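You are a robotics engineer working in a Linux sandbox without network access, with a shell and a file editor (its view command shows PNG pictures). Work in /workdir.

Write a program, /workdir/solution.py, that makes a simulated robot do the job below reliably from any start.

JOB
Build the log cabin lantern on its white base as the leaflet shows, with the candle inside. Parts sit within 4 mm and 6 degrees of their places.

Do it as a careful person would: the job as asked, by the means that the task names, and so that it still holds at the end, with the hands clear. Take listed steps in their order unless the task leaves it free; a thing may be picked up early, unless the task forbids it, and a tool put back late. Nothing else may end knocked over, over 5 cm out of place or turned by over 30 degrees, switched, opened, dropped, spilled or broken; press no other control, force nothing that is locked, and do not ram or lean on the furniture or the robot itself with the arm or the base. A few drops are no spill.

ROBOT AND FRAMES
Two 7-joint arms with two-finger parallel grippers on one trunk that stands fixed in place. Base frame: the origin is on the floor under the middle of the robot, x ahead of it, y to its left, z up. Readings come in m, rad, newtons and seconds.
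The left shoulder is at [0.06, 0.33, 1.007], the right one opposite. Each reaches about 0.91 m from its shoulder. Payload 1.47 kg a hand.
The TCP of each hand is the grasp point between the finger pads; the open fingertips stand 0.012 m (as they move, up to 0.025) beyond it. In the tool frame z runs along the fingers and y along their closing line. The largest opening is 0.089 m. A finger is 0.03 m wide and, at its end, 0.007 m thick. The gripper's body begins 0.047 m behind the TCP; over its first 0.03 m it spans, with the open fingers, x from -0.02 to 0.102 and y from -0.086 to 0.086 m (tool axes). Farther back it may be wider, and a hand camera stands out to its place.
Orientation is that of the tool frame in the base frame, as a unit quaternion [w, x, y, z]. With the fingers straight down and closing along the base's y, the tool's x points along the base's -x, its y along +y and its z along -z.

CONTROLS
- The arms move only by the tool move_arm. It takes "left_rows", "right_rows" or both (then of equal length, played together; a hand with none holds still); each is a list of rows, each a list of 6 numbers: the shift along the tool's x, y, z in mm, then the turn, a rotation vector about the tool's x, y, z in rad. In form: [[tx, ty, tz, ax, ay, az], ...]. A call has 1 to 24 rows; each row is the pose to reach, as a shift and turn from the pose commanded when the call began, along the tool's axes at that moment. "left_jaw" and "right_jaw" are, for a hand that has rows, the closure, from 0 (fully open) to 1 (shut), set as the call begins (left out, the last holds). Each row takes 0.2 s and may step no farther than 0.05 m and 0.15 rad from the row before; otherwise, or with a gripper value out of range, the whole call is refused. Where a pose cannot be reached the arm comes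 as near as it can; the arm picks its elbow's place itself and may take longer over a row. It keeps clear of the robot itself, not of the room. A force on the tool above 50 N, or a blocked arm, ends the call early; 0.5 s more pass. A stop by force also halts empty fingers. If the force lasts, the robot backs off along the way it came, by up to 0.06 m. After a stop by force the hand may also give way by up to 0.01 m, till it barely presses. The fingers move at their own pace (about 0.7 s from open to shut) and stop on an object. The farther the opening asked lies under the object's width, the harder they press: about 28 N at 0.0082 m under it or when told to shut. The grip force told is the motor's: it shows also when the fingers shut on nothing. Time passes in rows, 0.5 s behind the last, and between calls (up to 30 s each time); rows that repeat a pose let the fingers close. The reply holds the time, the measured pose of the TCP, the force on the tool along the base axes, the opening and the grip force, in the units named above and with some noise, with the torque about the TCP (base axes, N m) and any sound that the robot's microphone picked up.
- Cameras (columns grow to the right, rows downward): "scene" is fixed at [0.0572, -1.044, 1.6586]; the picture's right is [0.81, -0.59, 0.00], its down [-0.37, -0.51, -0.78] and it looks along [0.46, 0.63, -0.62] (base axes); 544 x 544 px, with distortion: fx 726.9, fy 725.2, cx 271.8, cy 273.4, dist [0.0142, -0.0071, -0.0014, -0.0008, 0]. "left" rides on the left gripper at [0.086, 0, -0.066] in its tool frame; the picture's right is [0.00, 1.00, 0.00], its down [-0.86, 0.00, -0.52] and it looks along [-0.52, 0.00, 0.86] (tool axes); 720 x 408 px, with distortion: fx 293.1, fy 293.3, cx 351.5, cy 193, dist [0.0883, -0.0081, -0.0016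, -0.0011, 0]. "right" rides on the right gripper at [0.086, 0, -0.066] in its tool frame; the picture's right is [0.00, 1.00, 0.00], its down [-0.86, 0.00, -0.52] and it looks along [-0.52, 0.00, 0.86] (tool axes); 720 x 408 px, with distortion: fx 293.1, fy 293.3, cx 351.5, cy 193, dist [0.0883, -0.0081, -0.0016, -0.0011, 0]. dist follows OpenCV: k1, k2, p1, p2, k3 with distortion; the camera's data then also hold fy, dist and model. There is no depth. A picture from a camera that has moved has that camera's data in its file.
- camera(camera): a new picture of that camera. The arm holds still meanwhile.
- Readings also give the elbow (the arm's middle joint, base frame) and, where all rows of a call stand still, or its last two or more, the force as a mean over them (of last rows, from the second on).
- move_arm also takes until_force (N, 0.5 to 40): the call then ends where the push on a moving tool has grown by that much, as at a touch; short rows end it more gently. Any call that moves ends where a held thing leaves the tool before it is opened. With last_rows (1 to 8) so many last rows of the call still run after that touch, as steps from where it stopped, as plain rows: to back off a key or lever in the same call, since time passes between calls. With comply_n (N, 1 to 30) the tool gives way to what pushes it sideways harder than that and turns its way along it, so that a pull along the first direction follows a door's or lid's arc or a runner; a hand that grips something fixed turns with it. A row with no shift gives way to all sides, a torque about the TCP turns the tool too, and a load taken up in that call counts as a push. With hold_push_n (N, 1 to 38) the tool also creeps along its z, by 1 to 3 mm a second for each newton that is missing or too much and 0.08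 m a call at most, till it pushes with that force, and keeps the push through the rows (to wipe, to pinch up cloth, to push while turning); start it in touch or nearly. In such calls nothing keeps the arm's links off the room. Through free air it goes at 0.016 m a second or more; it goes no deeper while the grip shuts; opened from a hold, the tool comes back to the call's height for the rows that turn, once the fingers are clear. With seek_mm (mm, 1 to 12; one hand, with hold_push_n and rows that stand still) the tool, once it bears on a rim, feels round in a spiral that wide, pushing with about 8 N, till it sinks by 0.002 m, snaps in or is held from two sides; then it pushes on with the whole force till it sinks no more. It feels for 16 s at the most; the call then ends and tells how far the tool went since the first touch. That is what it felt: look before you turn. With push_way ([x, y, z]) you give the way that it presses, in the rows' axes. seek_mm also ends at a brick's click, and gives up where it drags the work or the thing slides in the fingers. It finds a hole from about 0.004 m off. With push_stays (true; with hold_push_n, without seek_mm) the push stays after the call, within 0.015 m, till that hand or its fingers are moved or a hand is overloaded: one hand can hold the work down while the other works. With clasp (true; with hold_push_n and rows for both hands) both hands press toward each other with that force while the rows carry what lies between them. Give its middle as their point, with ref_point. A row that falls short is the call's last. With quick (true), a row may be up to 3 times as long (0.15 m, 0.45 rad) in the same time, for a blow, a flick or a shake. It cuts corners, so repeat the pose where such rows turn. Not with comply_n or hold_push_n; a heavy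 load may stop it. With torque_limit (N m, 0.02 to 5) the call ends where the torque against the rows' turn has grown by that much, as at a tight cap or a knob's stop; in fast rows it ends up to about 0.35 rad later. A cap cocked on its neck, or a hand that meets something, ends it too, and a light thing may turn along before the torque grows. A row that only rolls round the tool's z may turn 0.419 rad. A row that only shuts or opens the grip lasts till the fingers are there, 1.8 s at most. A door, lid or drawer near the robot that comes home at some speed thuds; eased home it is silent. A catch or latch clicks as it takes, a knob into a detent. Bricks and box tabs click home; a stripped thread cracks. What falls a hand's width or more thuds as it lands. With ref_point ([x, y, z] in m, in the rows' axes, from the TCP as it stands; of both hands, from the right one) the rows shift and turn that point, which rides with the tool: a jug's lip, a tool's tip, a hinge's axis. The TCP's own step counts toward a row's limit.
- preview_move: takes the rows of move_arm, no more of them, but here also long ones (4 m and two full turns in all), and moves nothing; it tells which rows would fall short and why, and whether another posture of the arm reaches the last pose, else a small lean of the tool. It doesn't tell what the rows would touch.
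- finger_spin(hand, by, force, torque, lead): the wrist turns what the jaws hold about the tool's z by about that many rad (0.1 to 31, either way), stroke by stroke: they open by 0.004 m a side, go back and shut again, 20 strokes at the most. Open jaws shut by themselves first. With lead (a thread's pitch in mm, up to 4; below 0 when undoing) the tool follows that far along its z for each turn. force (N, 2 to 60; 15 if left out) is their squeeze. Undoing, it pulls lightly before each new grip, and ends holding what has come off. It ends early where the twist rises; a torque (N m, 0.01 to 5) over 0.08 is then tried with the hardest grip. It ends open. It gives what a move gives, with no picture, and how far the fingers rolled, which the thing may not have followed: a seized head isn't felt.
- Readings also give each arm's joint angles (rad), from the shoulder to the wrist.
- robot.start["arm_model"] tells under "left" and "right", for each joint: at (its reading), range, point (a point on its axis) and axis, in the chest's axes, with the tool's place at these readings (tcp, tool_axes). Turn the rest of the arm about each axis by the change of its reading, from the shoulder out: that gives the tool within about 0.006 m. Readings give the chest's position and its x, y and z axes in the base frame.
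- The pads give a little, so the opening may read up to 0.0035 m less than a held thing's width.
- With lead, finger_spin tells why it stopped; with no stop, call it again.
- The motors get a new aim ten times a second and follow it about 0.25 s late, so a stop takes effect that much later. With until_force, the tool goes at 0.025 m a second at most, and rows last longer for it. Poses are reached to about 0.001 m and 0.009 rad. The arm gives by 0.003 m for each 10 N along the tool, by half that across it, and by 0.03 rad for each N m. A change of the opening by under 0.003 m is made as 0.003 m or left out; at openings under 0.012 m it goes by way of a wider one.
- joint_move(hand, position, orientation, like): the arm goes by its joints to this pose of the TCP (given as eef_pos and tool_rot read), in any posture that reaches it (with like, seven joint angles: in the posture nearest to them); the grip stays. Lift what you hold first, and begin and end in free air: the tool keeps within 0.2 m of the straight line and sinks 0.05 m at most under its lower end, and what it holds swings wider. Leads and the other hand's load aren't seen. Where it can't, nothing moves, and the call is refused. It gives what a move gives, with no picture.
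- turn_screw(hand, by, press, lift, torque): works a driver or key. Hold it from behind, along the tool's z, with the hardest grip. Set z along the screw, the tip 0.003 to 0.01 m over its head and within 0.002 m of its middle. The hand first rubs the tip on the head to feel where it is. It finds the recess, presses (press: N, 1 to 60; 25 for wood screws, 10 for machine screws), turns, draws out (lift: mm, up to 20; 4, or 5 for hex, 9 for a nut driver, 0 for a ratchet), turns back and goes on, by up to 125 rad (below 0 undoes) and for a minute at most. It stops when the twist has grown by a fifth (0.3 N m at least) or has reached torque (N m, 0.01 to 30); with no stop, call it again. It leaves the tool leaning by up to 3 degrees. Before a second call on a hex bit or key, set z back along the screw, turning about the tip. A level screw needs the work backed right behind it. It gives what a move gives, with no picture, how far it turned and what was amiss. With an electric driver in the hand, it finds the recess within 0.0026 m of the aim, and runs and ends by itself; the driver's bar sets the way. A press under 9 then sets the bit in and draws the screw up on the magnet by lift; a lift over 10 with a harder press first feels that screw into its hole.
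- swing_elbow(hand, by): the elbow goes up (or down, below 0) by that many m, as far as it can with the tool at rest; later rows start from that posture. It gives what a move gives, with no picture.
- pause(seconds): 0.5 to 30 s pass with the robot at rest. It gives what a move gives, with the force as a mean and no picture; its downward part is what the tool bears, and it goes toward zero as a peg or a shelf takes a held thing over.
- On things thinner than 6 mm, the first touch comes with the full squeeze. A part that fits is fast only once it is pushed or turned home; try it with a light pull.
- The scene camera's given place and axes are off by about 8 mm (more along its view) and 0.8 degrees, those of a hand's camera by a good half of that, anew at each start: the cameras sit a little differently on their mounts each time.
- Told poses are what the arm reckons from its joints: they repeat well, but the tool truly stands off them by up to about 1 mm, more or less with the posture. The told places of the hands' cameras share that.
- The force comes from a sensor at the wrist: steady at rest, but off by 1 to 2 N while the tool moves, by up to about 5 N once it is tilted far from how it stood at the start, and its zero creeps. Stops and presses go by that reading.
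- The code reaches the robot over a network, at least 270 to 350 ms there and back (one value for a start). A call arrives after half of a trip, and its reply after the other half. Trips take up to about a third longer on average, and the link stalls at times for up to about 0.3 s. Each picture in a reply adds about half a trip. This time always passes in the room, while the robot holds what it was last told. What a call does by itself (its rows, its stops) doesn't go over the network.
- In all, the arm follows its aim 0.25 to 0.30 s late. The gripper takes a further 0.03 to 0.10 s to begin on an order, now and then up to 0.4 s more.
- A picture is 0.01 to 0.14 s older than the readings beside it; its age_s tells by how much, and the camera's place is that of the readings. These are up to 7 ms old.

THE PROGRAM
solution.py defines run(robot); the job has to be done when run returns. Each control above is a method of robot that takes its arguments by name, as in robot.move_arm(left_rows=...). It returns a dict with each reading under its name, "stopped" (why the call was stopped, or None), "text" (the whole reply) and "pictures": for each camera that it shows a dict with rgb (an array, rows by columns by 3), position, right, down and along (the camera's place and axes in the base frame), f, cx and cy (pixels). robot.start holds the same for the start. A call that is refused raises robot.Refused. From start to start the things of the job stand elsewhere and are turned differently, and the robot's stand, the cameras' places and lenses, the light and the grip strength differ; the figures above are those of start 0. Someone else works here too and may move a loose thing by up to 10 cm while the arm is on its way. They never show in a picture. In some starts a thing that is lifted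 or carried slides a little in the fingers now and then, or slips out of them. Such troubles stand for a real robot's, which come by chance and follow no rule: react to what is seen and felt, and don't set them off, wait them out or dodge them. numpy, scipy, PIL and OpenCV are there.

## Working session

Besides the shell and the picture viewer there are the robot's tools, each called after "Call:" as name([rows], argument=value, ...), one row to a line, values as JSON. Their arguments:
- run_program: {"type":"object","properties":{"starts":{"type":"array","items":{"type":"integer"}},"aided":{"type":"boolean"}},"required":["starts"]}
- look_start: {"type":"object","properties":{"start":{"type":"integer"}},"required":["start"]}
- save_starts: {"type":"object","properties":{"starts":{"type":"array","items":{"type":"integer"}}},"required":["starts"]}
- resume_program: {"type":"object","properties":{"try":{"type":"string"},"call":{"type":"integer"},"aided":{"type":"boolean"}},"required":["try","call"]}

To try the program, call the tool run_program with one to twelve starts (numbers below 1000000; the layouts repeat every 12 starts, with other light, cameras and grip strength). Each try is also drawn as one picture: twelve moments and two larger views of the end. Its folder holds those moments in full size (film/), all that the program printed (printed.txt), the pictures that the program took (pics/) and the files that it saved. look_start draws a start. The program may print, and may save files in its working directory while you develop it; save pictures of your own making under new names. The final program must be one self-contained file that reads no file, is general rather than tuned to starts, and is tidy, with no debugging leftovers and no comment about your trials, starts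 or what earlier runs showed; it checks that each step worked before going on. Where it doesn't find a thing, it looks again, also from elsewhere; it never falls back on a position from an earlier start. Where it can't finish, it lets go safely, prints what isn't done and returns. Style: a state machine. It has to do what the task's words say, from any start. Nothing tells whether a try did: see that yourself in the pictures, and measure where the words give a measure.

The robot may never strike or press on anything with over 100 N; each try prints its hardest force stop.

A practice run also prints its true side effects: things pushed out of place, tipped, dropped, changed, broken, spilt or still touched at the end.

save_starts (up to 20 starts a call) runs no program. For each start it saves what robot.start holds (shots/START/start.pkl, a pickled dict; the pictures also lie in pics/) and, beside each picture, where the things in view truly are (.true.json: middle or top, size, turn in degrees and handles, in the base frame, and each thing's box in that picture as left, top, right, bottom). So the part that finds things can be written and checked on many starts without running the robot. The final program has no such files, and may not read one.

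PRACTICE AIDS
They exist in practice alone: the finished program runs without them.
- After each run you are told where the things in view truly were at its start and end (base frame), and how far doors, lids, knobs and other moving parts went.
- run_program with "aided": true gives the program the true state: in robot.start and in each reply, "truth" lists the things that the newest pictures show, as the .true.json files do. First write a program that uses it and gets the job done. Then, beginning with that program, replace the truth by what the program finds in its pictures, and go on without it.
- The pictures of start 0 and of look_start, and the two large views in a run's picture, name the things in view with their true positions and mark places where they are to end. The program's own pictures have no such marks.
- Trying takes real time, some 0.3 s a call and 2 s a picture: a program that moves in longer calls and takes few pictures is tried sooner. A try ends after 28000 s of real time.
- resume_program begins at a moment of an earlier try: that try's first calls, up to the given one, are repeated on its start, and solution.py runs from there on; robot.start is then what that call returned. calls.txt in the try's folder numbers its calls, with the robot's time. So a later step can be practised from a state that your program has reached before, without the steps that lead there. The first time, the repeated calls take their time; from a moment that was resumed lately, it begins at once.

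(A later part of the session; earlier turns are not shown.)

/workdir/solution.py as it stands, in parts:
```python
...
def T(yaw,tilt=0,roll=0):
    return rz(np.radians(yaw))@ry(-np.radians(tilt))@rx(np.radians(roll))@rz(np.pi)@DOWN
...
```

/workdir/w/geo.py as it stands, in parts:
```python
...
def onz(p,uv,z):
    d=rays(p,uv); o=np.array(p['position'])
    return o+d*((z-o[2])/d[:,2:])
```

View /workdir/w/a.png

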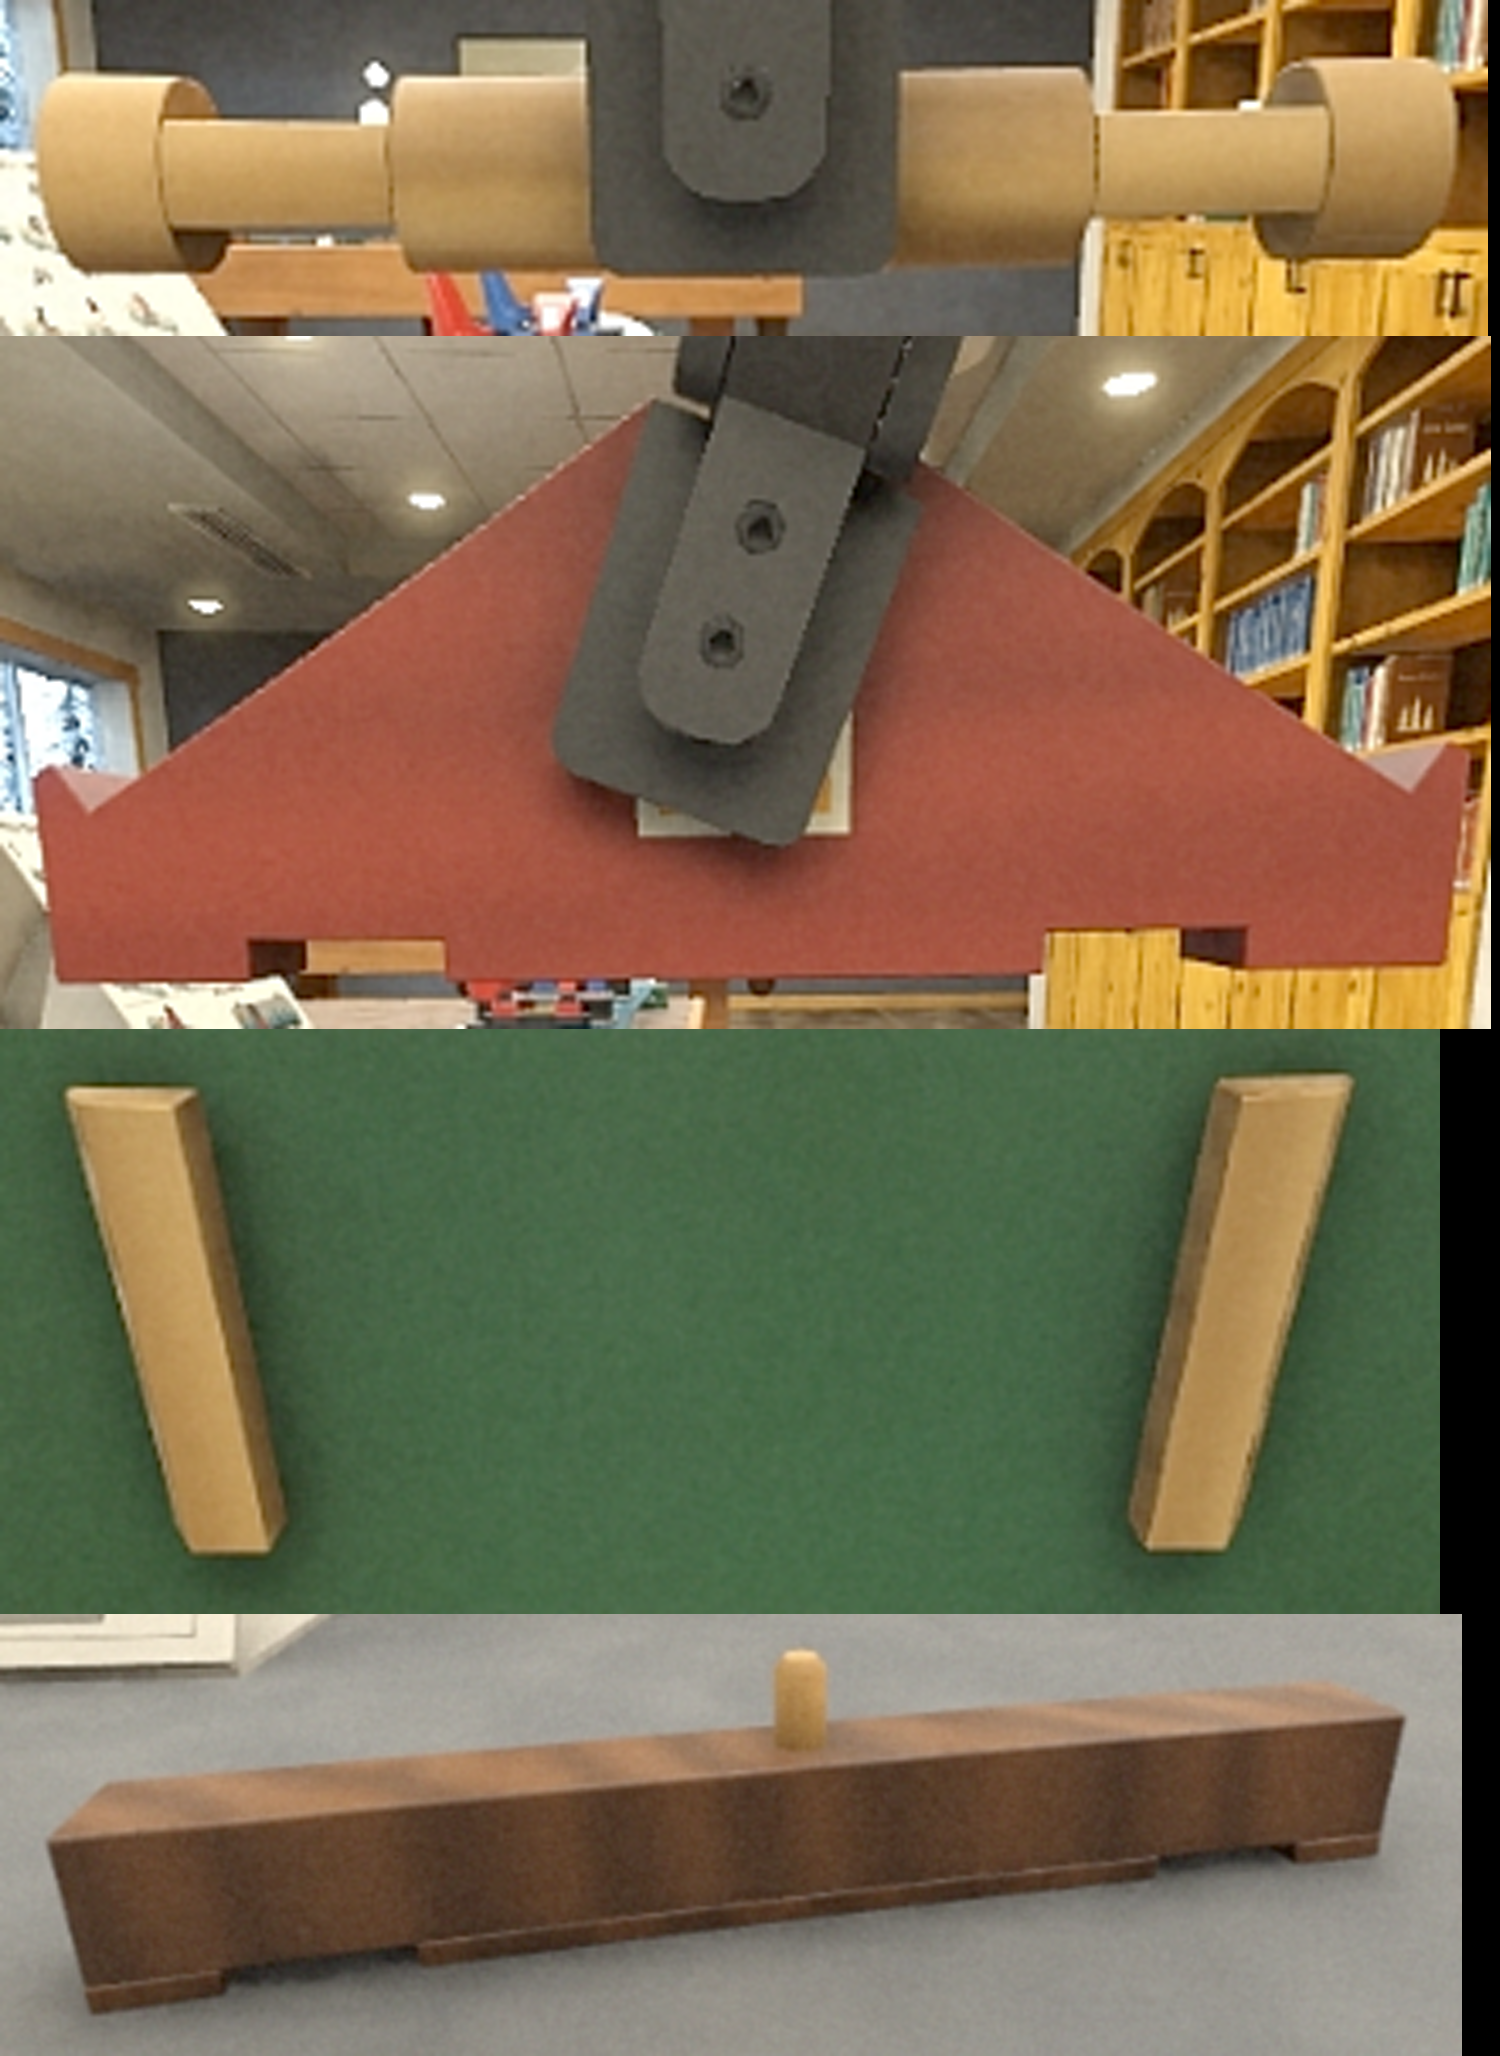

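```bash
mkdir -p /workdir/src; cd /workdir; cat > src/a_geometry.py <<'E'
import itertools
from dataclasses import dataclass

import cv2
import numpy as np
from scipy import ndimage
from scipy.spatial import ConvexHull
from scipy.spatial.transform import Rotation

# --------------------------------------------------------------------------------------
# Poses (4 x 4 matrices; all lengths in this program are in mm)
# --------------------------------------------------------------------------------------

EX, EY, EZ = np.eye(3)


def unit(v):
    return v / np.maximum(np.linalg.norm(v, axis=-1, keepdims=True), 1e-12)


def pose(position=(0, 0, 0), rotation=None):
    result = np.eye(4)
    result[:3, 3] = position
    if rotation is not None:
        result[:3, :3] = rotation
    return result


def turn(axis, degrees):
    return pose(rotation=cv2.Rodrigues(np.radians(degrees) * np.asarray(axis, float))[0])


def inverse(t):
    return pose(-t[:3, :3].T @ t[:3, 3], t[:3, :3].T)


def apply(t, points):
    return points @ t[:3, :3].T + t[:3, 3]


def to_twist(t):
    """A pose as its shift (mm) and its rotation vector (rad)."""
    return np.r_[t[:3, 3], Rotation.from_matrix(t[:3, :3]).as_rotvec()]


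def from_twist(twist):
    return pose(twist[:3], cv2.Rodrigues(np.array(twist[3:], float))[0])


def between(a, b, share):
    return a @ from_twist(share * to_twist(inverse(a) @ b))


def apart(a, b):
    """Distance (mm) and angle (degrees) between two poses."""
    cosine = (np.sum(a[:3, :3] * b[:3, :3]) - 1) / 2
    return np.linalg.norm(a[:3, 3] - b[:3, 3]), np.degrees(np.arccos(np.clip(cosine, -1, 1)))


def shifted(t, by):
    return pose(by) @ t


def heading(t):
    return np.degrees(np.arctan2(t[1, 0], t[0, 0]))


# --------------------------------------------------------------------------------------
# Shapes: unions of convex solids, with the edges that a camera can see on them
# --------------------------------------------------------------------------------------


class Solid:
    """The convex hull of some points, in one colour."""

    def __init__(self, points, colour):
        points = np.asarray(points, float)
        hull = ConvexHull(points)
        _, first, face = np.unique(np.round(hull.equations, 4) + 0.0, axis=0,
                                   return_index=True, return_inverse=True)
        face = face.ravel()
        self.colour = colour
        self.corners = points[hull.vertices]
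        self.normals, self.offsets = hull.equations[first, :3], hull.equations[first, 3]
        self.middle = (self.corners.min(0) + self.corners.max(0)) / 2
        self.radius = np.linalg.norm(self.corners - self.middle, axis=1).max()
        self.edges = [(*points[np.delete(hull.simplices[i], k)], *self.normals[face[[i, j]]])
                      for i, beside in enumerate(hull.neighbors) for k, j in enumerate(beside)
                      if j > i and face[i] != face[j]]

    def distance(self, points):
        """Signed distance of points from the solid (a little short beside its edges)."""
        return (points @ self.normals.T + self.offsets).max(-1)

    def entry(self, eye, rays, skin=0.0):
        """Where each ray from the eye enters the solid, in ray lengths (inf where it misses)."""
        rate = rays @ self.normals.T
        rate[np.abs(rate) < 1e-9] = 1e-9
        cut = -(self.normals @ eye + self.offsets - skin) / rate
        near = np.where(rate < 0, cut, -np.inf).max(1)
        far = np.where(rate > 0, cut, np.inf).min(1)
        return np.where((near < far) & (far > 0), near, np.inf)


class Shape:
    """Solids, and marks (closed lines on a face, each with that face's normal)."""

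    SPACING = 2.0
    SHARP = np.cos(np.radians(35))

    def __init__(self, solids, marks=()):
        self.solids = solids
        self.corners = np.vstack([s.corners for s in solids])
        self.middle = (self.corners.min(0) + self.corners.max(0)) / 2
        self.radius = np.linalg.norm(self.corners - self.middle, axis=1).max()
        rows = [self._true_edges(solid) for solid in solids]
        for line, normal in marks:
            samples = self._sample([(a, b, normal, normal) for a, b in zip(line, np.roll(line, 1, 0))])
            rows.append(np.c_[samples, np.ones(len(samples)), np.full(len(samples), -1)])
        rows = np.vstack(rows)
        self.points, self.tangents, self.left, self.right = np.split(rows[:, :12], 4, axis=1)
        self.sharp, self.colour = rows[:, 12] > 0, rows[:, 13].astype(int)

    def _sample(self, edges):
        rows = []
        for a, b, left, right in edges:
            count = max(1, round(np.linalg.norm(b - a) / self.SPACING))
            points = a + np.outer((np.arange(count) + 0.5) / count, b - a)
            rows.append(np.c_[points, np.tile(np.r_[unit(b - a), left, right], (count, 1))])
        return np.vstack(rows)

    def _true_edges(self, solid):
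        """The solid's edges, less those that a neighbour buries or continues flush."""
        rows = self._sample(solid.edges)
        points, left, right = rows[:, :3], rows[:, 6:9], rows[:, 9:12]
        sharp = np.sum(left * right, 1) < self.SHARP
        others = [s for s in self.solids if s is not solid]
        kin = [s for s in others if s.colour == solid.colour]

        def filled(way, among):
            probes = points + 0.25 * unit(way)
            return np.any([s.distance(probes) < 0 for s in among] + [np.zeros(len(points), bool)], axis=0)

        outside = filled(left + right, others)
        flush = (filled(left - 0.4 * right, kin) | filled(right - 0.4 * left, kin)) & ~outside
        buried = filled(left - right, others) & filled(right - left, others) & outside
        keep = np.where(sharp, ~flush & ~buried, ~outside)
        return np.c_[rows, sharp, np.full(len(rows), solid.colour)][keep]

    def distance(self, points):
        return np.min([s.distance(points) for s in self.solids], axis=0)


def box(x, y, z):
    return np.array(list(itertools.product(x, y, z)), float)


def rounded_box(x, y, z, radius):
    angles = np.radians([0, 30, 60, 90])
    ball = radius * np.array([(np.cos(a) * np.cos(b), np.sin(a) * np.cos(b), np.sin(b))
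                              for a in angles for b in angles[:3]] + [(0, 0, 1)])
    signs = box(*[(-1, 1)] * 3)
    return np.vstack([corner + sign * (ball - radius) for corner, sign in zip(box(x, y, z), signs)])


def circle(radius, z, at=(0, 0), sides=32):
    a = np.arange(sides) * 2 * np.pi / sides
    return np.c_[at[0] + radius * np.cos(a), at[1] + radius * np.sin(a), np.full(sides, z)]


def turned(profile, at=(0, 0), sides=32):
    """Points of a round body from its (radius, z) profile."""
    return np.vstack([circle(radius, z, at, sides) for radius, z in profile])
E
cat > w/shapes_fit.py <<'E'
TABLE, WHITE, PALE, DARK, RED, GREEN, CREAM, GREY, GOLD, BLACK = range(10)
D=dict(r=11.5,flat=11.0,neck=5.5,notch=24.,Ll=190.,Ls=150.,nl=70.,ns=50.,
 bl=290.,bw=170.,bh=16.,bx=35.,br=2.0,ring_o=24.,ring_i=20.,ring_h=6.,pegx=145.,pegy=48.,pegr=4.,pegh=14.,sill_h=11.0,sill_l=150.,sill_n=50.,sill_x=70.,sill_w=24.,sill_neck=5.5,
 gl=86.,gt=11.,gn=50.,gnw=24.,gnd=5.5,gex=80.,gez=20.5,gpx=10.5,gpz=66.,gsz=52.,gkx=83.5,gkz=26.,gkz2=24.5,gwin=12.,gwz=29.,
 rl=98.,rw=9.,rh=26.,rn=70.,rnw=25.,rnd=3.,rpx=0.,rpr=4.,rph=40.,
 ol=100.,ow=40.5,oz0=6.,oz1=11.,oz2=23.,sl=65.,sw=7.,sy=0.,cl0=45.,cl1=57.,cl2=54.,cw=25.,
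 cr=19.,ch=18.,fr=3.5,fz=25.,fh=36.,
 mr=12.,mR=14.,mz=37.,mh=42.,mi=5.5,
 tr=12.,tz0=14.,tR=21.,tz1=22.,t1r=13.,t1z=32.,t2r=17.,t2z=41.,t3r=10.,t3z=52.,t4r=13.,t4z=60.,th=84.)
def log_section(r,low,high):
    a=np.linspace(np.arcsin(max(-1,low/r)),np.arcsin(min(1,high/r)),max(3,int(np.ceil((high-low)/1.6))+1))
    half=np.c_[r*np.cos(a),r*np.sin(a)]
    return np.vstack([half,half*[-1,1]])
def log_pieces(length,at,w,r,low,high,neck):
    cuts=[-length/2,-at-w/2,-at+w/2,at-w/2,at+w/2,length/2]
    out=[]
    for i,(a,b) in enumerate(zip(cuts,cuts[1:])):
        sec=log_section(r,max(low,-neck),neck) if i%2 else log_section(r,low,high)
        out.append(np.array([(x,y,z) for x in (a,b) for y,z in sec]))
    return out
def prism(prof,t): return np.array([(x,y,z) for x,z in prof for y in (-t,t)],float)
def make(kind,d=D):
    g=type('o',(),d)
    if kind in('dark','pale','short'):
        L,n=(g.Ls,g.ns) if kind=='short' else (g.Ll,g.nl)
        return Shape([Solid(p+[0,0,11],DARK if kind=='dark' else PALE) for p in log_pieces(L,n,g.notch,g.r,-g.flat,g.flat,g.neck)])
    if kind=='base':
        S=[Solid(rounded_box((-g.bl/2,g.bl/2),(-g.bw/2,g.bw/2),(0,g.bh),g.br),WHITE)]
        for s in(-1,1):
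            S+=[Solid(apply(pose((-g.bx+s*g.sill_x,0,g.bh))@turn(EZ,90),p),DARK) for p in log_pieces(g.sill_l,g.sill_n,g.sill_w,g.r,0,g.sill_h,g.sill_neck)]
            S.append(Solid(turned([(g.pegr,g.bh),(g.pegr,g.bh+g.pegh-2),(g.pegr-1.5,g.bh+g.pegh)],(g.pegx-g.bx,s*g.pegy),16),PALE))
        S.append(Solid(turned([(g.ring_o,g.bh),(g.ring_o,g.bh+g.ring_h)],(-g.bx,0)),GOLD))
        return Shape(S,[(circle(g.ring_i,g.bh+g.ring_h,(-g.bx,0)),EZ)])
    if kind=='gable':
        S=[prism([(-g.gn+g.gnw/2,0),(g.gn-g.gnw/2,0),(-g.gn+g.gnw/2,g.gnd),(g.gn-g.gnw/2,g.gnd)],g.gt),
           prism([(-g.gpx,g.gnd),(g.gpx,g.gnd),(-g.gpx,g.gsz),(g.gpx,g.gsz)],g.gt)]
        for s in(-1,1):
            for pr in ([(g.gn+g.gnw/2,0),(g.gl,0),(g.gn+g.gnw/2,g.gnd),(g.gl,g.gnd)],[(g.gpx,g.gnd),(g.gex,g.gnd),(g.gex,g.gez),(g.gpx,g.gpz)],[(g.gex,g.gnd),(g.gl,g.gnd),(g.gl,g.gkz2),(g.gkx,g.gkz),(g.gex,g.gez)]):
                S.append(prism(pr,g.gt)*[s,1,1])
        M=[(np.array([(x*g.gwin,s*g.gt,g.gwz+z*g.gwin) for x,z in((-1,-1),(1,-1),(1,1),(-1,1))]),s*EY) for s in(-1,1)]
        return Shape([Solid(p,RED) for p in S],M)
    if kind=='ridge':
        y=(-g.rw,g.rw)
        S=[box((-g.rl,g.rl),y,(g.rnd,g.rh))]+[box(x,y,(0,g.rnd)) for x in((-g.rl,-g.rn-g.rnw/2),(-g.rn+g.rnw/2,g.rn-g.rnw/2),(g.rn+g.rnw/2,g.rl))]
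        return Shape([Solid(p,DARK) for p in S]+[Solid(turned([(g.rpr,g.rh),(g.rpr,g.rph-2),(g.rpr-1.5,g.rph)],(g.rpx,0),16),PALE)])
    if kind=='board':
        S=[Solid(box((-g.ol,g.ol),(-g.ow,g.ow),(g.oz0,g.oz1)),GREEN),Solid(rounded_box((-g.sl,g.sl),(g.sy-g.sw,g.sy+g.sw),(g.oz1-2,g.oz2),1.5),WHITE)]
        for s in(-1,1): S.append(Solid(prism([(g.cl0,0),(g.cl2,0),(g.cl1,g.oz0),(g.cl0,g.oz0)],g.cw)*[s,1,1],PALE))
        return Shape(S)
    if kind=='candle':
        return Shape([Solid(turned([(g.cr,0),(g.cr,g.ch)]),CREAM),Solid(turned([(2,g.ch),(g.fr,g.fz),(1,g.fh)],sides=12),GOLD)])
    if kind=='chimney':
        return Shape([Solid(turned([(g.mr,0),(g.mr,g.mz)]),GREY),Solid(turned([(g.mR,g.mz),(g.mR,g.mh)]),GREY)],[(circle(g.mi,g.mh,sides=24),EZ)])
    if kind=='tree':
        return Shape([Solid(turned([(g.tr,0),(g.tr,g.tz0)]),DARK),Solid(turned([(g.tR,g.tz0),(g.tR,g.tz1),(g.t1r,g.t1z)]),GREEN),
          Solid(turned([(g.t1r,g.t1z),(g.t2r,g.t2z),(g.t3r,g.t3z)]),GREEN),Solid(turned([(g.t3r,g.t3z),(g.t4r,g.t4z),(1.0,g.th)]),GREEN)])
E
cat > w/fit0.py <<'E'
import json,glob,os,pickle,time
exec(open('/workdir/src/a_geometry.py').read())
exec(open('/workdir/w/shapes_fit.py').read())
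np.set_printoptions(precision=2,suppress=True,linewidth=170)
class Un:
    def __init__(s,T,sigma): s.pose=T.copy(); s.ref=T.copy(); s.sigma=np.array(sigma,float)*[1,1,1,*[np.pi/180]*3]
class Body(Un):
    def __init__(s,kind,T,sigma=(20,20,.05,.02,.02,10)): super().__init__(T,sigma); s.kind=kind
SH={k:make(k) for k in 'base dark pale short gable ridge board candle chimney tree'.split()}
class View:
    def __init__(s,f,mount,slack=(.6,.6,.6,.08,.08,.08)):
        p=json.load(open(f+'.json')); s.name=f; s.rgb=cv2.imread(f+'.png')[:,:,::-1].copy(); s.img=cv2.GaussianBlur(s.rgb.astype(np.float32),(0,0),0.6)
        U,_,Vt=np.linalg.svd(np.array([p['right'],p['down'],p['along']]).T)
        s.told=pose(np.array(p['position'])*1000,U@Vt); s.p=p; s.mount=mount; s.slack=Un(np.eye(4),slack)
        s.dark=cv2.dilate(cv2.morphologyEx(((s.img.max(2)<62)&(np.ptp(s.img,axis=2)<14)).astype(np.uint8),cv2.MORPH_OPEN,np.ones((9,9))),np.ones((11,11)))>0
    @property
    def pose(s): return s.told@s.slack.pose@s.mount.pose
    def proj(s,X):
        c=apply(inverse(s.pose),X); z=np.maximum(c[:,2],1e-3); x=c[:,0]/z;y=c[:,1]/z; r2=np.minimum(x*x+y*y,4); k1,k2,p1,p2,k3=s.p['dist']
        g=1+r2*(k1+r2*(k2+r2*k3))
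        return np.c_[s.p['f']*(x*g+2*p1*x*y+p2*(r2+2*x*x))+s.p['cx'],s.p['fy']*(y*g+p1*(r2+2*y*y)+2*p2*x*y)+s.p['cy']]
def visible(v,b,others):
    sh=SH[b.kind]; eye=apply(inverse(b.pose),v.pose[:3,3]); d=eye-sh.points
    a=np.sum(d*sh.left,1);c=np.sum(d*sh.right,1)
    idx=np.flatnonzero((a*c<0)|(sh.sharp&(a>0)&(c>0)))
    X=apply(b.pose,sh.points[idx]); uv=v.proj(X)
    ok=(uv[:,0]>4)&(uv[:,0]<715)&(uv[:,1]>4)&(uv[:,1]<403)&(apply(inverse(v.pose),X)[:,2]>20)
    idx,X,uv=idx[ok],X[ok],uv[ok]
    ok=~v.dark[uv[:,1].astype(int),uv[:,0].astype(int)]; idx,X=idx[ok],X[ok]
    for o in others:
        if not len(idx): break
        Ti=inverse(o.pose); e=apply(Ti,v.pose[:3,3]); r=apply(Ti,X)-e; L=np.linalg.norm(r,axis=1); so=SH[o.kind]
        near=np.linalg.norm(np.cross(r,so.middle-e),axis=1)/L<so.radius
        hid=np.zeros(len(idx),bool)
        if near.any():
            for s in so.solids: hid[near]|=s.entry(e,r[near],-0.08)<1-0.3/L[near]
        idx,X=idx[~hid],X[~hid]
    return idx,X
def measure(v,b,others,reach):
    idx,X=visible(v,b,others)
    if len(idx)<5: return None
    sh=SH[b.kind]; uv=v.proj(X); J=np.stack([(v.proj(X+0.1*e)-uv)/0.1 for e in np.eye(3)],2)
    t=np.einsum('nij,nj->ni',J,sh.tangents[idx]@b.pose[:3,:3].T); tl=np.linalg.norm(t,axis=1); t=unit(t); n=t[:,::-1]*[1,-1]
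    s=np.arange(-reach-1,reach+1.01,0.5)
    prof=0
    for k in(-1,0,1):
        q=(uv[:,None]+s[None,:,None]*n[:,None]+k*t[:,None]).astype(np.float32); prof=prof+cv2.remap(v.img,q[...,0],q[...,1],cv2.INTER_CUBIC,borderMode=cv2.BORDER_REPLICATE)/3
    g=np.linalg.norm(prof[:,2:]-prof[:,:-2],axis=2); s=s[1:-1]
    pk=(g[:,1:-1]>=g[:,:-2])&(g[:,1:-1]>g[:,2:]); sc=np.where(pk,g[:,1:-1]*np.exp(-0.5*(s[1:-1]/(0.6*reach))**2),0)
    k=sc.argmax(1)+1; i=np.arange(len(k)); a,m,c=g[i,k-1],g[i,k],g[i,k+1]
    r=s[k]+0.25*(a-c)/np.minimum(a-2*m+c,-1e-6)
    w=np.clip((m-5)/15,0,1)*(sc.max(1)>0)*np.minimum(1,tl*2/3)
    return dict(idx=idx,X=X,uv=uv,n=n,r=np.where(w>0,r,0),w=w,G=np.einsum('ni,nij->nj',n,J))
def jac(T,X,G):
    x=apply(inverse(T),X); g=G@T[:3,:3]; return np.c_[g,np.cross(x,g)]
def solve(obs,reaches,dims=(),verbose=True):
    for reach in reaches:
        un=[]
        for v,bs in obs:
            for u in [v.mount,v.slack]+bs:
                if u not in un: un.append(u)
        N=6*len(un)+len(dims); H=np.zeros((N,N)); g=np.zeros(N); tot=[]
        disp={}
        for j,k in enumerate(dims):
            d2=dict(D); d2[k]+=0.05
            for kind in {b.kind for _,bs in obs for b in bs}:
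                if k not in USES[kind]: continue
                a,c=SH[kind],make(kind,d2)
                from scipy.spatial import cKDTree
                F=lambda q:np.c_[q.points,3*np.abs(q.tangents),3*(q.left+q.right)]
                _,nn=cKDTree(F(c)).query(F(a)); e=c.points[nn]-a.points; e-=a.tangents*np.sum(e*a.tangents,1,keepdims=True); e/=0.05; e[np.linalg.norm(e,axis=1)>2.5]=0
                disp[kind,j]=e
        for v,bs in obs:
            for b in bs:
                m=measure(v,b,bs,reach)
                if m is None: continue
                cols=np.r_[tuple(6*un.index(u)+np.arange(6) for u in(b,v.mount,v.slack))]
                J=np.c_[jac(b.pose,m['X'],m['G']),-jac(v.pose,m['X'],m['G']),-jac(v.told@v.slack.pose,m['X'],m['G'])]
                for j in range(len(dims)):
                    if (b.kind,j) in disp: J=np.c_[J,np.sum((disp[b.kind,j][m['idx']]@b.pose[:3,:3].T)*m['G'],1)]; cols=np.r_[cols,6*len(un)+j]
                w=m['w']/(1+(m['r']/(0.3*reach))**2)
                H[np.ix_(cols,cols)]+=J.T@(J*w[:,None]); g[cols]+=J.T@(w*m['r']); tot.append(np.c_[m['r'],m['w']])
        for i,u in enumerate(un):
            sl=slice(6*i,6*i+6); H[sl,sl]+=np.diag(u.sigma**-2); g[sl]-=to_twist(inverse(u.ref)@u.pose)/u.sigma**2
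        for j,k in enumerate(dims): H[6*len(un)+j,6*len(un)+j]+=1.0
        x=np.linalg.solve(H,g)
        for i,u in enumerate(un): u.pose=u.pose@from_twist(x[6*i:6*i+6])
        for j,k in enumerate(dims): D[k]+=float(np.clip(x[6*len(un)+j],-1,1))
        if dims:
            for k in SH: SH[k]=make(k)
        tot=np.vstack(tot)
        if verbose: print('reach',reach,'n',len(tot),'med',np.median(np.abs(tot[tot[:,1]>.3,0])).round(3),flush=True)
class Rec(dict):
    pass
USES={}
for kind in SH:
    USES[kind]=set()
    for k in D:
        pass
_log={'r','flat','neck','notch','Ll','Ls','nl','ns'}
USES=dict(dark=_log,pale=_log,short=_log,base={k for k in D if k[0]=='b' or k[:4] in('ring','sill') or k[:3]=='peg'}|{'r'},gable={k for k in D if k[0]=='g'},ridge={k for k in D if k[0]=='r' and k[:4]!='ring' and k!='r'},
  board={'ol','ow','oz0','oz1','oz2','sl','sw','sy','cl0','cl1','cl2','cw'},candle={'cr','ch','fr','fz','fh'},chimney={k for k in D if k[0]=='m'},tree={k for k in D if k[0]=='t'})
def draw(v,bs,f=2,crop=None):
    im=cv2.resize((255*(v.rgb[:,:,::-1]/255.)**0.8).astype(np.uint8),None,fx=f,fy=f,interpolation=cv2.INTER_CUBIC)
    for b in bs:
        idx,X=visible(v,b,bs)
        for u in v.proj(X): cv2.circle(im,tuple(np.round((u+.5)*f-.5).astype(int).tolist()),1,(255,255,0),-1)
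    if crop: im=im[crop[2]*f:crop[3]*f,crop[0]*f:crop[1]*f]
    return im
def P(x,y,yaw,z=740): return pose((x,y,z))@turn(EZ,yaw)
def scene7():
    return [Body('base',P(721,-65,-91)),Body('candle',P(575,59,0)),Body('dark',P(654,218,-92)),Body('dark',P(819,198,-104)),
 Body('short',P(572,-244,-4)),Body('short',P(600,-295,0)),Body('short',P(594,-350,5)),Body('short',P(596,-416,2)),
 Body('pale',P(545,224,-90)),Body('pale',P(698,235,-90)),Body('pale',P(593,234,-93)),Body('pale',P(750,241,-85)),
 Body('gable',P(601,397,-5)),Body('gable',P(759,-495,-5)),Body('ridge',P(877,-295,-69)),Body('board',P(553,-90,-94)),Body('board',P(742,-336,-80)),
 Body('chimney',P(874,362,0)),Body('tree',P(618,-537,0)),Body('tree',P(546,-479,0))]
E
cat > w/t1.py <<'E'
exec(open('/workdir/w/fit0.py').read())
print({k:len(s.points) for k,s in SH.items()})
M={h:Un(np.eye(4),(4,4,4,.5,.5,.5)) for h in('left','right')}
V=[View(f[:-4],M['left' if 'left' in f else 'right']) for f in sorted(glob.glob('runs/003_start7/pics/*.png')) if 'scene' not in f]
B=scene7()
known=[b for b in B[1:16] if b.kind in('dark','pale','short')]
for b in known: b.sigma[[0,1,5]]=[.3,.3,.005]
t=time.time(); solve([(v,known) for v in V],[14,14,10,10,7,5,4,3,2,2]); print(time.time()-t)
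for h in M: print(h,to_twist(M[h].pose)*[1,1,1,57.3,57.3,57.3])
for v in V: print(v.name[-9:],to_twist(v.slack.pose)*[1,1,1,57.3,57.3,57.3])
pickle.dump(({h:M[h].pose for h in M},{v.name:v.slack.pose for v in V}),open('w/cal7.pkl','wb'))
W={v.name[-20:].split('/')[-1][:3]:v for v in V}
cv2.imwrite('w/a.png',np.vstack([draw(W['031'],B),draw(W['053'],B)]))
E
python3 w/t1.py
```

```text
{'base': 6852, 'dark': 2720, 'pale': 2720, 'short': 2120, 'gable': 796, 'ridge': 732, 'board': 1572, 'candle': 572, 'chimney': 792, 'tree': 1824}
reach 14 n 22472 med 2.908
reach 14 n 22267 med 1.472
reach 10 n 22122 med 0.873
reach 10 n 22061 med 0.649
reach 7 n 22024 med 0.509
reach 5 n 21972 med 0.368
reach 4 n 21941 med 0.285
reach 3 n 21940 med 0.235
reach 2 n 21924 med 0.205
reach 2 n 21888 med 0.196
3.9146690368652344
left [-1.25  0.43  5.17  0.37 -0.55 -0.01]
right [ 2.12  0.94  3.14  0.36 -0.18  0.45]
/000_left [-0.35 -0.16  0.69 -0.07  0.01 -0.02]
000_right [ 0.56 -0.23  0.33 -0.01  0.    0.  ]
/003_left [-0.4   0.33  0.33  0.02 -0.09 -0.04]
/006_left [-0.67 -0.11  0.46  0.03 -0.06 -0.04]
/008_left [-0.26 -0.09  0.43  0.05 -0.1  -0.01]
/010_left [-0.34 -0.5   0.65  0.01 -0.05 -0.04]
/013_left [-0.4  -0.17  0.5  -0.01  0.01 -0.  ]
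/016_left [-0.59 -0.05  0.76 -0.03  0.    0.03]
/018_left [-0.17  0.19  0.03  0.05 -0.01  0.  ]
/021_left [-0.01 -0.06  0.    0.04  0.02  0.05]
/023_left [-0.45 -0.25  0.41 -0.   -0.05 -0.01]
/026_left [-0.47 -0.12  0.39 -0.   -0.05  0.02]
/028_left [ 2.55  0.59 -2.73 -0.05  0.28  0.01]
/031_left [ 2.01  0.18 -1.96  0.01  0.22  0.03]
/033_left [-0.26  0.3   0.37 -0.01 -0.11 -0.01]
/036_left [-0.21 -0.07 -0.21 -0.02 -0.03  0.03]
038_right [ 0.15 -0.09 -0.1   0.02  0.01 -0.02]
041_right [-0.11 -0.21  0.27  0.01 -0.01 -0.03]
043_right [-0.25  0.12 -0.03 -0.01 -0.02  0.01]
045_right [-0.12  0.02  0.16 -0.03  0.02  0.02]
048_right [ 0.15  0.14 -0.01 -0.02  0.01  0.  ]
050_right [0. 0. 0. 0. 0. 0.]
053_right [ 0.1  -0.07  0.18 -0.    0.01  0.  ]
055_right [-0.26  0.22 -0.31  0.02 -0.04 -0.03]
058_right [-0.17  0.12 -0.43  0.03  0.02  0.05]
```

View /workdir/w/a.png

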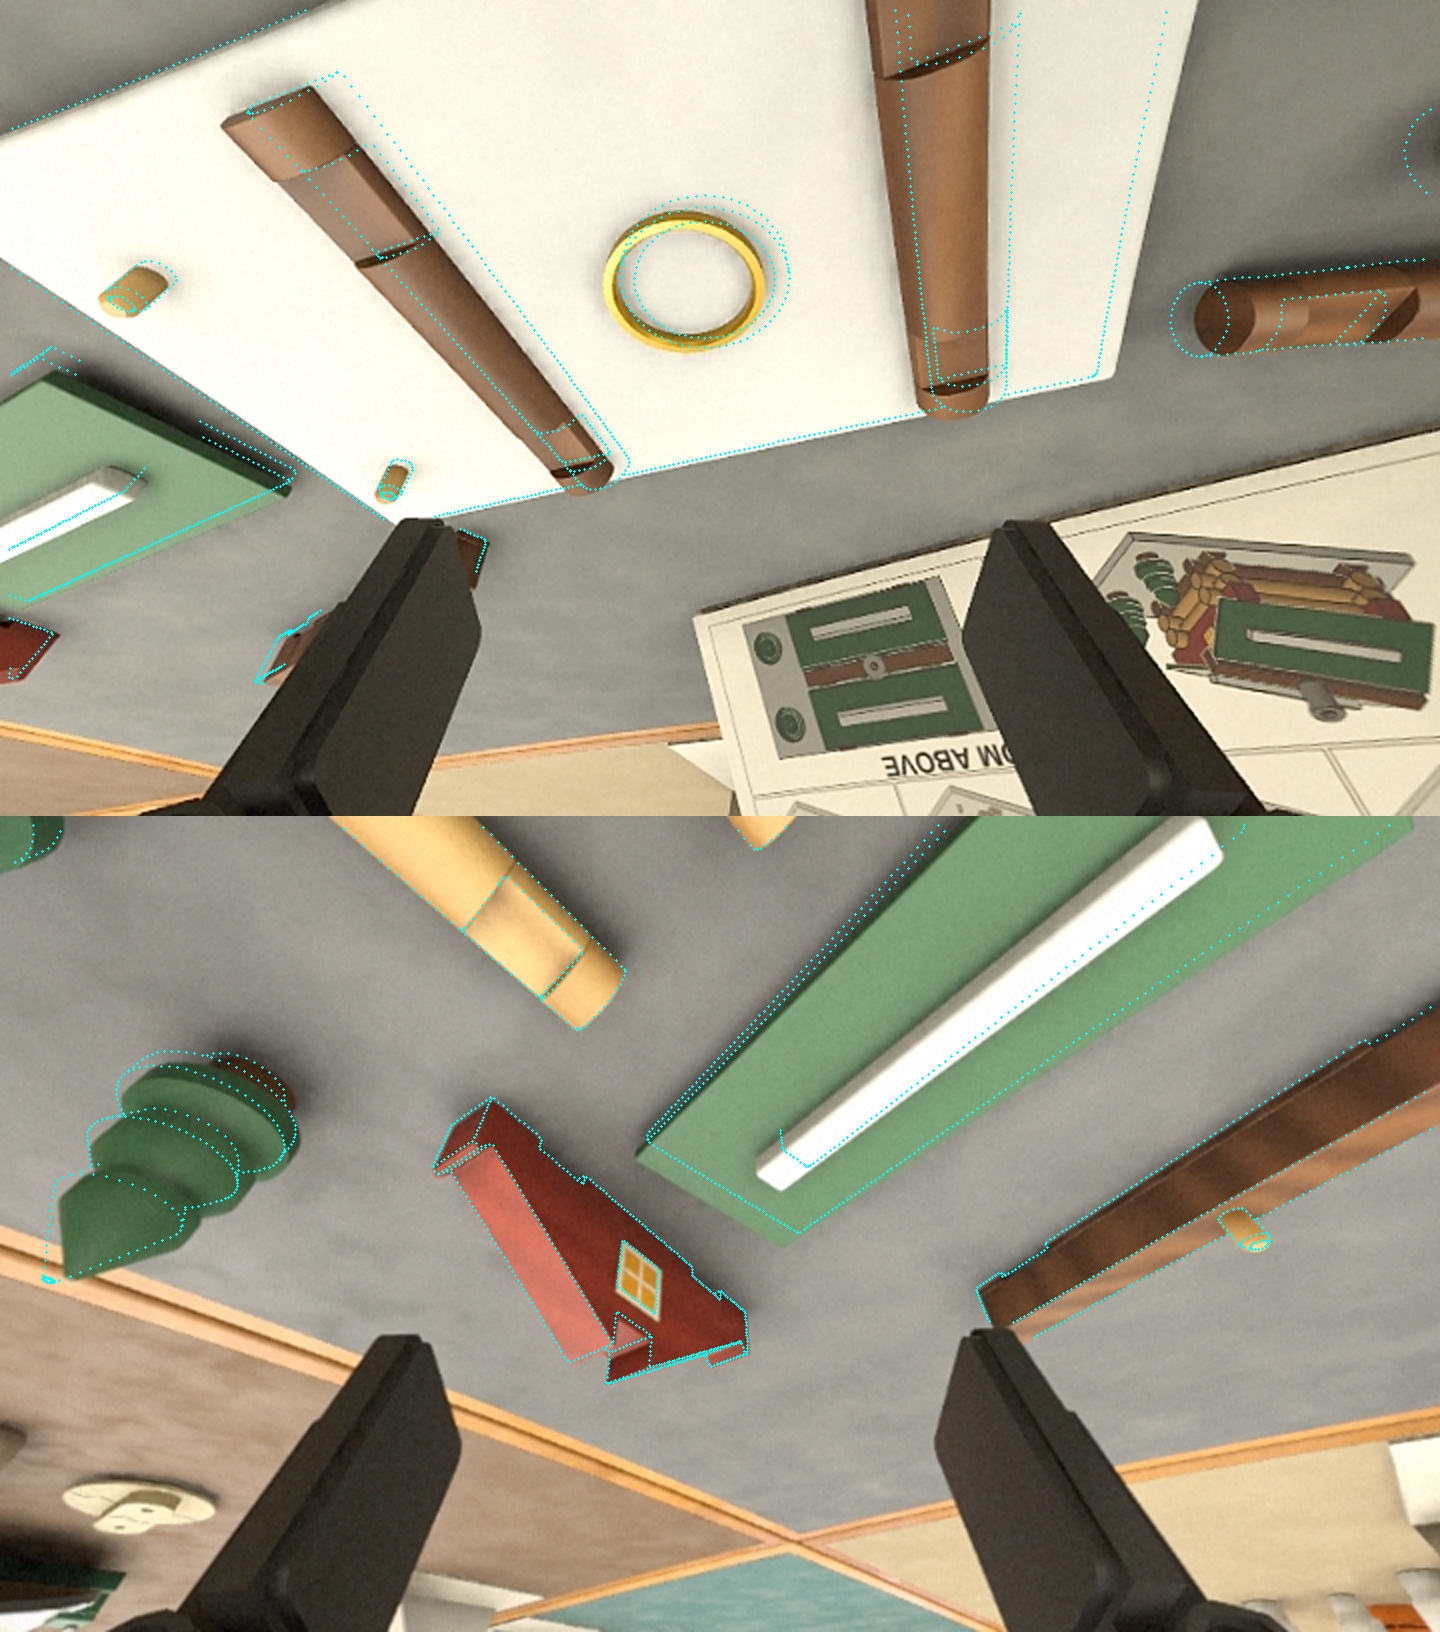

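```bash
cd /workdir; cat > w/t2.py <<'E'
exec(open('/workdir/w/fit0.py').read())
M={h:Un(np.eye(4),(4,4,4,.5,.5,.5)) for h in('left','right')}
m0,_=pickle.load(open('w/cal7.pkl','rb'))
for h in M: M[h].pose=m0[h]
fs=[f for f in sorted(glob.glob('runs/003_start7/pics/*.png')) if 'scene' not in f]+['runs/004_start7/pics/%s.png'%n for n in('008_right','041_right','074_right','105_right','131_left','157_left')]
V=[View(f[:-4],M['left' if 'left' in f else 'right'],(.01,.01,.01,.001,.001,.001)) for f in fs]
B=scene7()
solve([(v,B) for v in V],[14,14,10,10,7,7,5,5])
for v in V: v.slack.sigma=np.array([.5,.5,.5,.001,.001,.001])
d0=dict(D)
dims=[k for k in D if k not in('cl0','cl1','cl2','cw','flat','fr','fz','fh','br')]
solve([(v,B) for v in V],[7,5,5,4,4,3,3,3,2,2,2,2],dims)
for h in M: print(h,to_twist(M[h].pose)*[1,1,1,57.3,57.3,57.3])
for v in V: print(v.name[-9:],to_twist(v.slack.pose)*[1,1,1,57.3,57.3,57.3])
for b in B: print(b.kind,b.pose[:3,3],round(heading(b.pose),2))
print({k:(d0[k],round(D[k],2)) for k in D})
pickle.dump(({h:M[h].pose for h in M},{v.name:v.slack.pose for v in V},D,[b.pose for b in B]),open('w/cal7b.pkl','wb'))
W={v.name[-20:].split('/')[-1][:3]:v for v in V}
cv2.imwrite('w/a.png',np.vstack([draw(W['031'],B),draw(W['053'],B)]))
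E
time python3 w/t2.py
```

```text
reach 14 n 63138 med 1.505
reach 14 n 63035 med 1.017
reach 10 n 62973 med 0.869
reach 10 n 62950 med 0.845
reach 7 n 62945 med 0.681
reach 7 n 62943 med 0.652
reach 5 n 62957 med 0.56
reach 5 n 62964 med 0.543
reach 7 n 62985 med 0.615
reach 5 n 63079 med 0.377
reach 5 n 63088 med 0.333
reach 4 n 65326 med 0.309
reach 4 n 65320 med 0.29
reach 3 n 65356 med 0.265
reach 3 n 65428 med 0.237
reach 3 n 69369 med 0.236
reach 2 n 69325 med 0.221
reach 2 n 69301 med 0.214
reach 2 n 69378 med 0.212
reach 2 n 69329 med 0.21
left [-1.77 -0.01  6.16  0.34 -0.59 -0.01]
right [ 2.09  0.59  3.46  0.33 -0.21  0.48]
/000_left [ 0.33  0.18 -0.07 -0.02  0.01 -0.  ]
000_right [ 0.2  -0.18 -0.09  0.02  0.04 -0.02]
/003_left [ 0.11  0.38 -0.14  0.02 -0.    0.02]
/006_left [-0.13  0.14 -0.03  0.08  0.04  0.02]
/008_left [0.08 0.16 0.25 0.01 0.04 0.02]
/010_left [ 0.05 -0.18  0.22  0.01  0.   -0.04]
/013_left [ 0.08 -0.14 -0.03 -0.    0.02 -0.03]
/016_left [ 0.04  0.18  0.18 -0.01  0.01 -0.01]
/018_left [ 0.29  0.15 -0.2   0.07 -0.02 -0.03]
/021_left [-0.09 -0.24 -0.11 -0.02 -0.01  0.06]
/023_left [-0.03 -0.3  -0.01 -0.02  0.05  0.  ]
/026_left [ 0.46 -0.12 -0.17  0.   -0.07  0.  ]
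/028_left [-0.34  0.    0.09 -0.01 -0.    0.06]
/031_left [-0.57  0.06  0.13  0.01  0.01  0.06]
/033_left [ 0.25  0.3   0.01 -0.02 -0.03  0.06]
/036_left [-0.09  0.21 -0.11 -0.01  0.04  0.04]
038_right [ 0.    0.01 -0.08  0.06  0.01 -0.05]
041_right [-0.43 -0.26 -0.05  0.1  -0.   -0.02]
043_right [-0.05 -0.1   0.56 -0.02  0.08  0.07]
045_right [-0.01 -0.   -0.22  0.01  0.07  0.05]
048_right [ 0.04 -0.15  0.28 -0.03 -0.05 -0.  ]
050_right [ 0.2  -0.24  0.01  0.03 -0.   -0.01]
053_right [-0.   -0.1  -0.07 -0.02 -0.04 -0.04]
055_right [-0.3   0.1   0.01  0.02  0.03  0.  ]
058_right [-0.    0.05 -0.22  0.01  0.06  0.04]
008_right [ 0.03  0.62  0.21 -0.04 -0.02 -0.  ]
041_right [ 0.02  0.15 -0.39  0.02 -0.14 -0.01]
074_right [ 0.16  0.05 -0.06 -0.05 -0.03  0.02]
105_right [ 0.18  0.07  0.16 -0.12 -0.02 -0.01]
/131_left [-0.27 -0.99  0.2  -0.07 -0.09 -0.29]
/157_left [-0.19  0.21 -0.12 -0.02  0.    0.04]
base [721.4  -65.35 740.32] -91.14
candle [574.88  59.29 740.04] -3.89
dark [654.02 217.86 739.9 ] -92.31
dark [818.76 197.95 739.91] -103.6
short [ 571.99 -244.51  739.97] -4.3
short [ 599.64 -295.5   739.97] 0.0
short [ 593.51 -350.67  740.01] 4.99
short [ 595.79 -416.53  739.93] 1.95
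pale [544.75 224.51 739.94] -90.47
pale [698.43 235.03 739.98] -89.85
pale [592.48 233.9  739.93] -92.86
pale [749.95 241.28 739.96] -84.94
gable [600.7  397.08 740.07] -4.61
gable [ 759.31 -495.39  740.04] -4.72
ridge [ 877.41 -295.85  740.05] -68.45
board [552.83 -90.18 739.94] -93.78
board [ 745.42 -345.46  740.05] -81.08
chimney [875.18 359.63 740.  ] 2.58
tree [ 620.29 -537.49  740.  ] -7.12
tree [ 546.96 -478.29  740.  ] 3.94
{'r': (11.5, 11.37), 'flat': (11.0, 11.0), 'neck': (5.5, 5.2), 'notch': (24.0, 24.33), 'Ll': (190.0, 189.71), 'Ls': (150.0, 149.74), 'nl': (70.0, 70.01), 'ns': (50.0, 50.04), 'bl': (290.0, 288.7), 'bw': (170.0, 168.08), 'bh': (16.0, 15.94), 'bx': (35.0, 30.67), 'br': (2.0, 2.0), 'ring_o': (24.0, 21.93), 'ring_i': (20.0, 20.02), 'ring_h': (6.0, 3.15), 'pegx': (145.0, 145.57), 'pegy': (48.0, 48.05), 'pegr': (4.0, 4.02), 'pegh': (14.0, 13.78), 'sill_h': (11.0, 9.65), 'sill_l': (150.0, 150.09), 'sill_n': (50.0, 50.12), 'sill_x': (70.0, 70.26), 'sill_w': (24.0, 24.91), 'sill_neck': (5.5, 4.44), 'gl': (86.0, 85.99), 'gt': (11.0, 11.09), 'gn': (50.0, 50.04), 'gnw': (24.0, 24.53), 'gnd': (5.5, 5.57), 'gex': (80.0, 80.02), 'gez': (20.5, 20.48), 'gpx': (10.5, 9.53), 'gpz': (66.0, 66.29), 'gsz': (52.0, 54.6), 'gkx': (83.5, 83.34), 'gkz': (26.0, 26.45), 'gkz2': (24.5, 24.79), 'gwin': (12.0, 13.11), 'gwz': (29.0, 30.37), 'rl': (98.0, 97.68), 'rw': (9.0, 8.96), 'rh': (26.0, 25.29), 'rn': (70.0, 69.77), 'rnw': (25.0, 25.69), 'rnd': (3.0, 0.61), 'rpx': (0.0, -0.12), 'rpr': (4.0, 4.02), 'rph': (40.0, 39.81), 'ol': (100.0, 99.8), 'ow': (40.5, 40.11), 'oz0': (6.0, 12.55), 'oz1': (11.0, 12.65), 'oz2': (23.0, 23.25), 'sl': (65.0, 69.69), 'sw': (7.0, 6.6), 'sy': (0.0, 0.18), 'cl0': (45.0, 45.0), 'cl1': (57.0, 57.0), 'cl2': (54.0, 54.0), 'cw': (25.0, 25.0), 'cr': (19.0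, 19.07), 'ch': (18.0, 17.68), 'fr': (3.5, 3.5), 'fz': (25.0, 25.0), 'fh': (36.0, 36.0), 'mr': (12.0, 11.43), 'mR': (14.0, 13.85), 'mz': (37.0, 38.55), 'mh': (42.0, 38.79), 'mi': (5.5, 7.12), 'tr': (12.0, 12.92), 'tz0': (14.0, 16.03), 'tR': (21.0, 20.99), 'tz1': (22.0, 24.95), 't1r': (13.0, 13.77), 't1z': (32.0, 31.94), 't2r': (17.0, 17.25), 't2z': (41.0, 36.53), 't3r': (10.0, 12.9), 't3z': (52.0, 56.84), 't4r': (13.0, 13.65), 't4z': (60.0, 61.53), 'th': (84.0, 82.14)}
real	1m0.987s
user	1m9.999s
sys	0m0.214s
```

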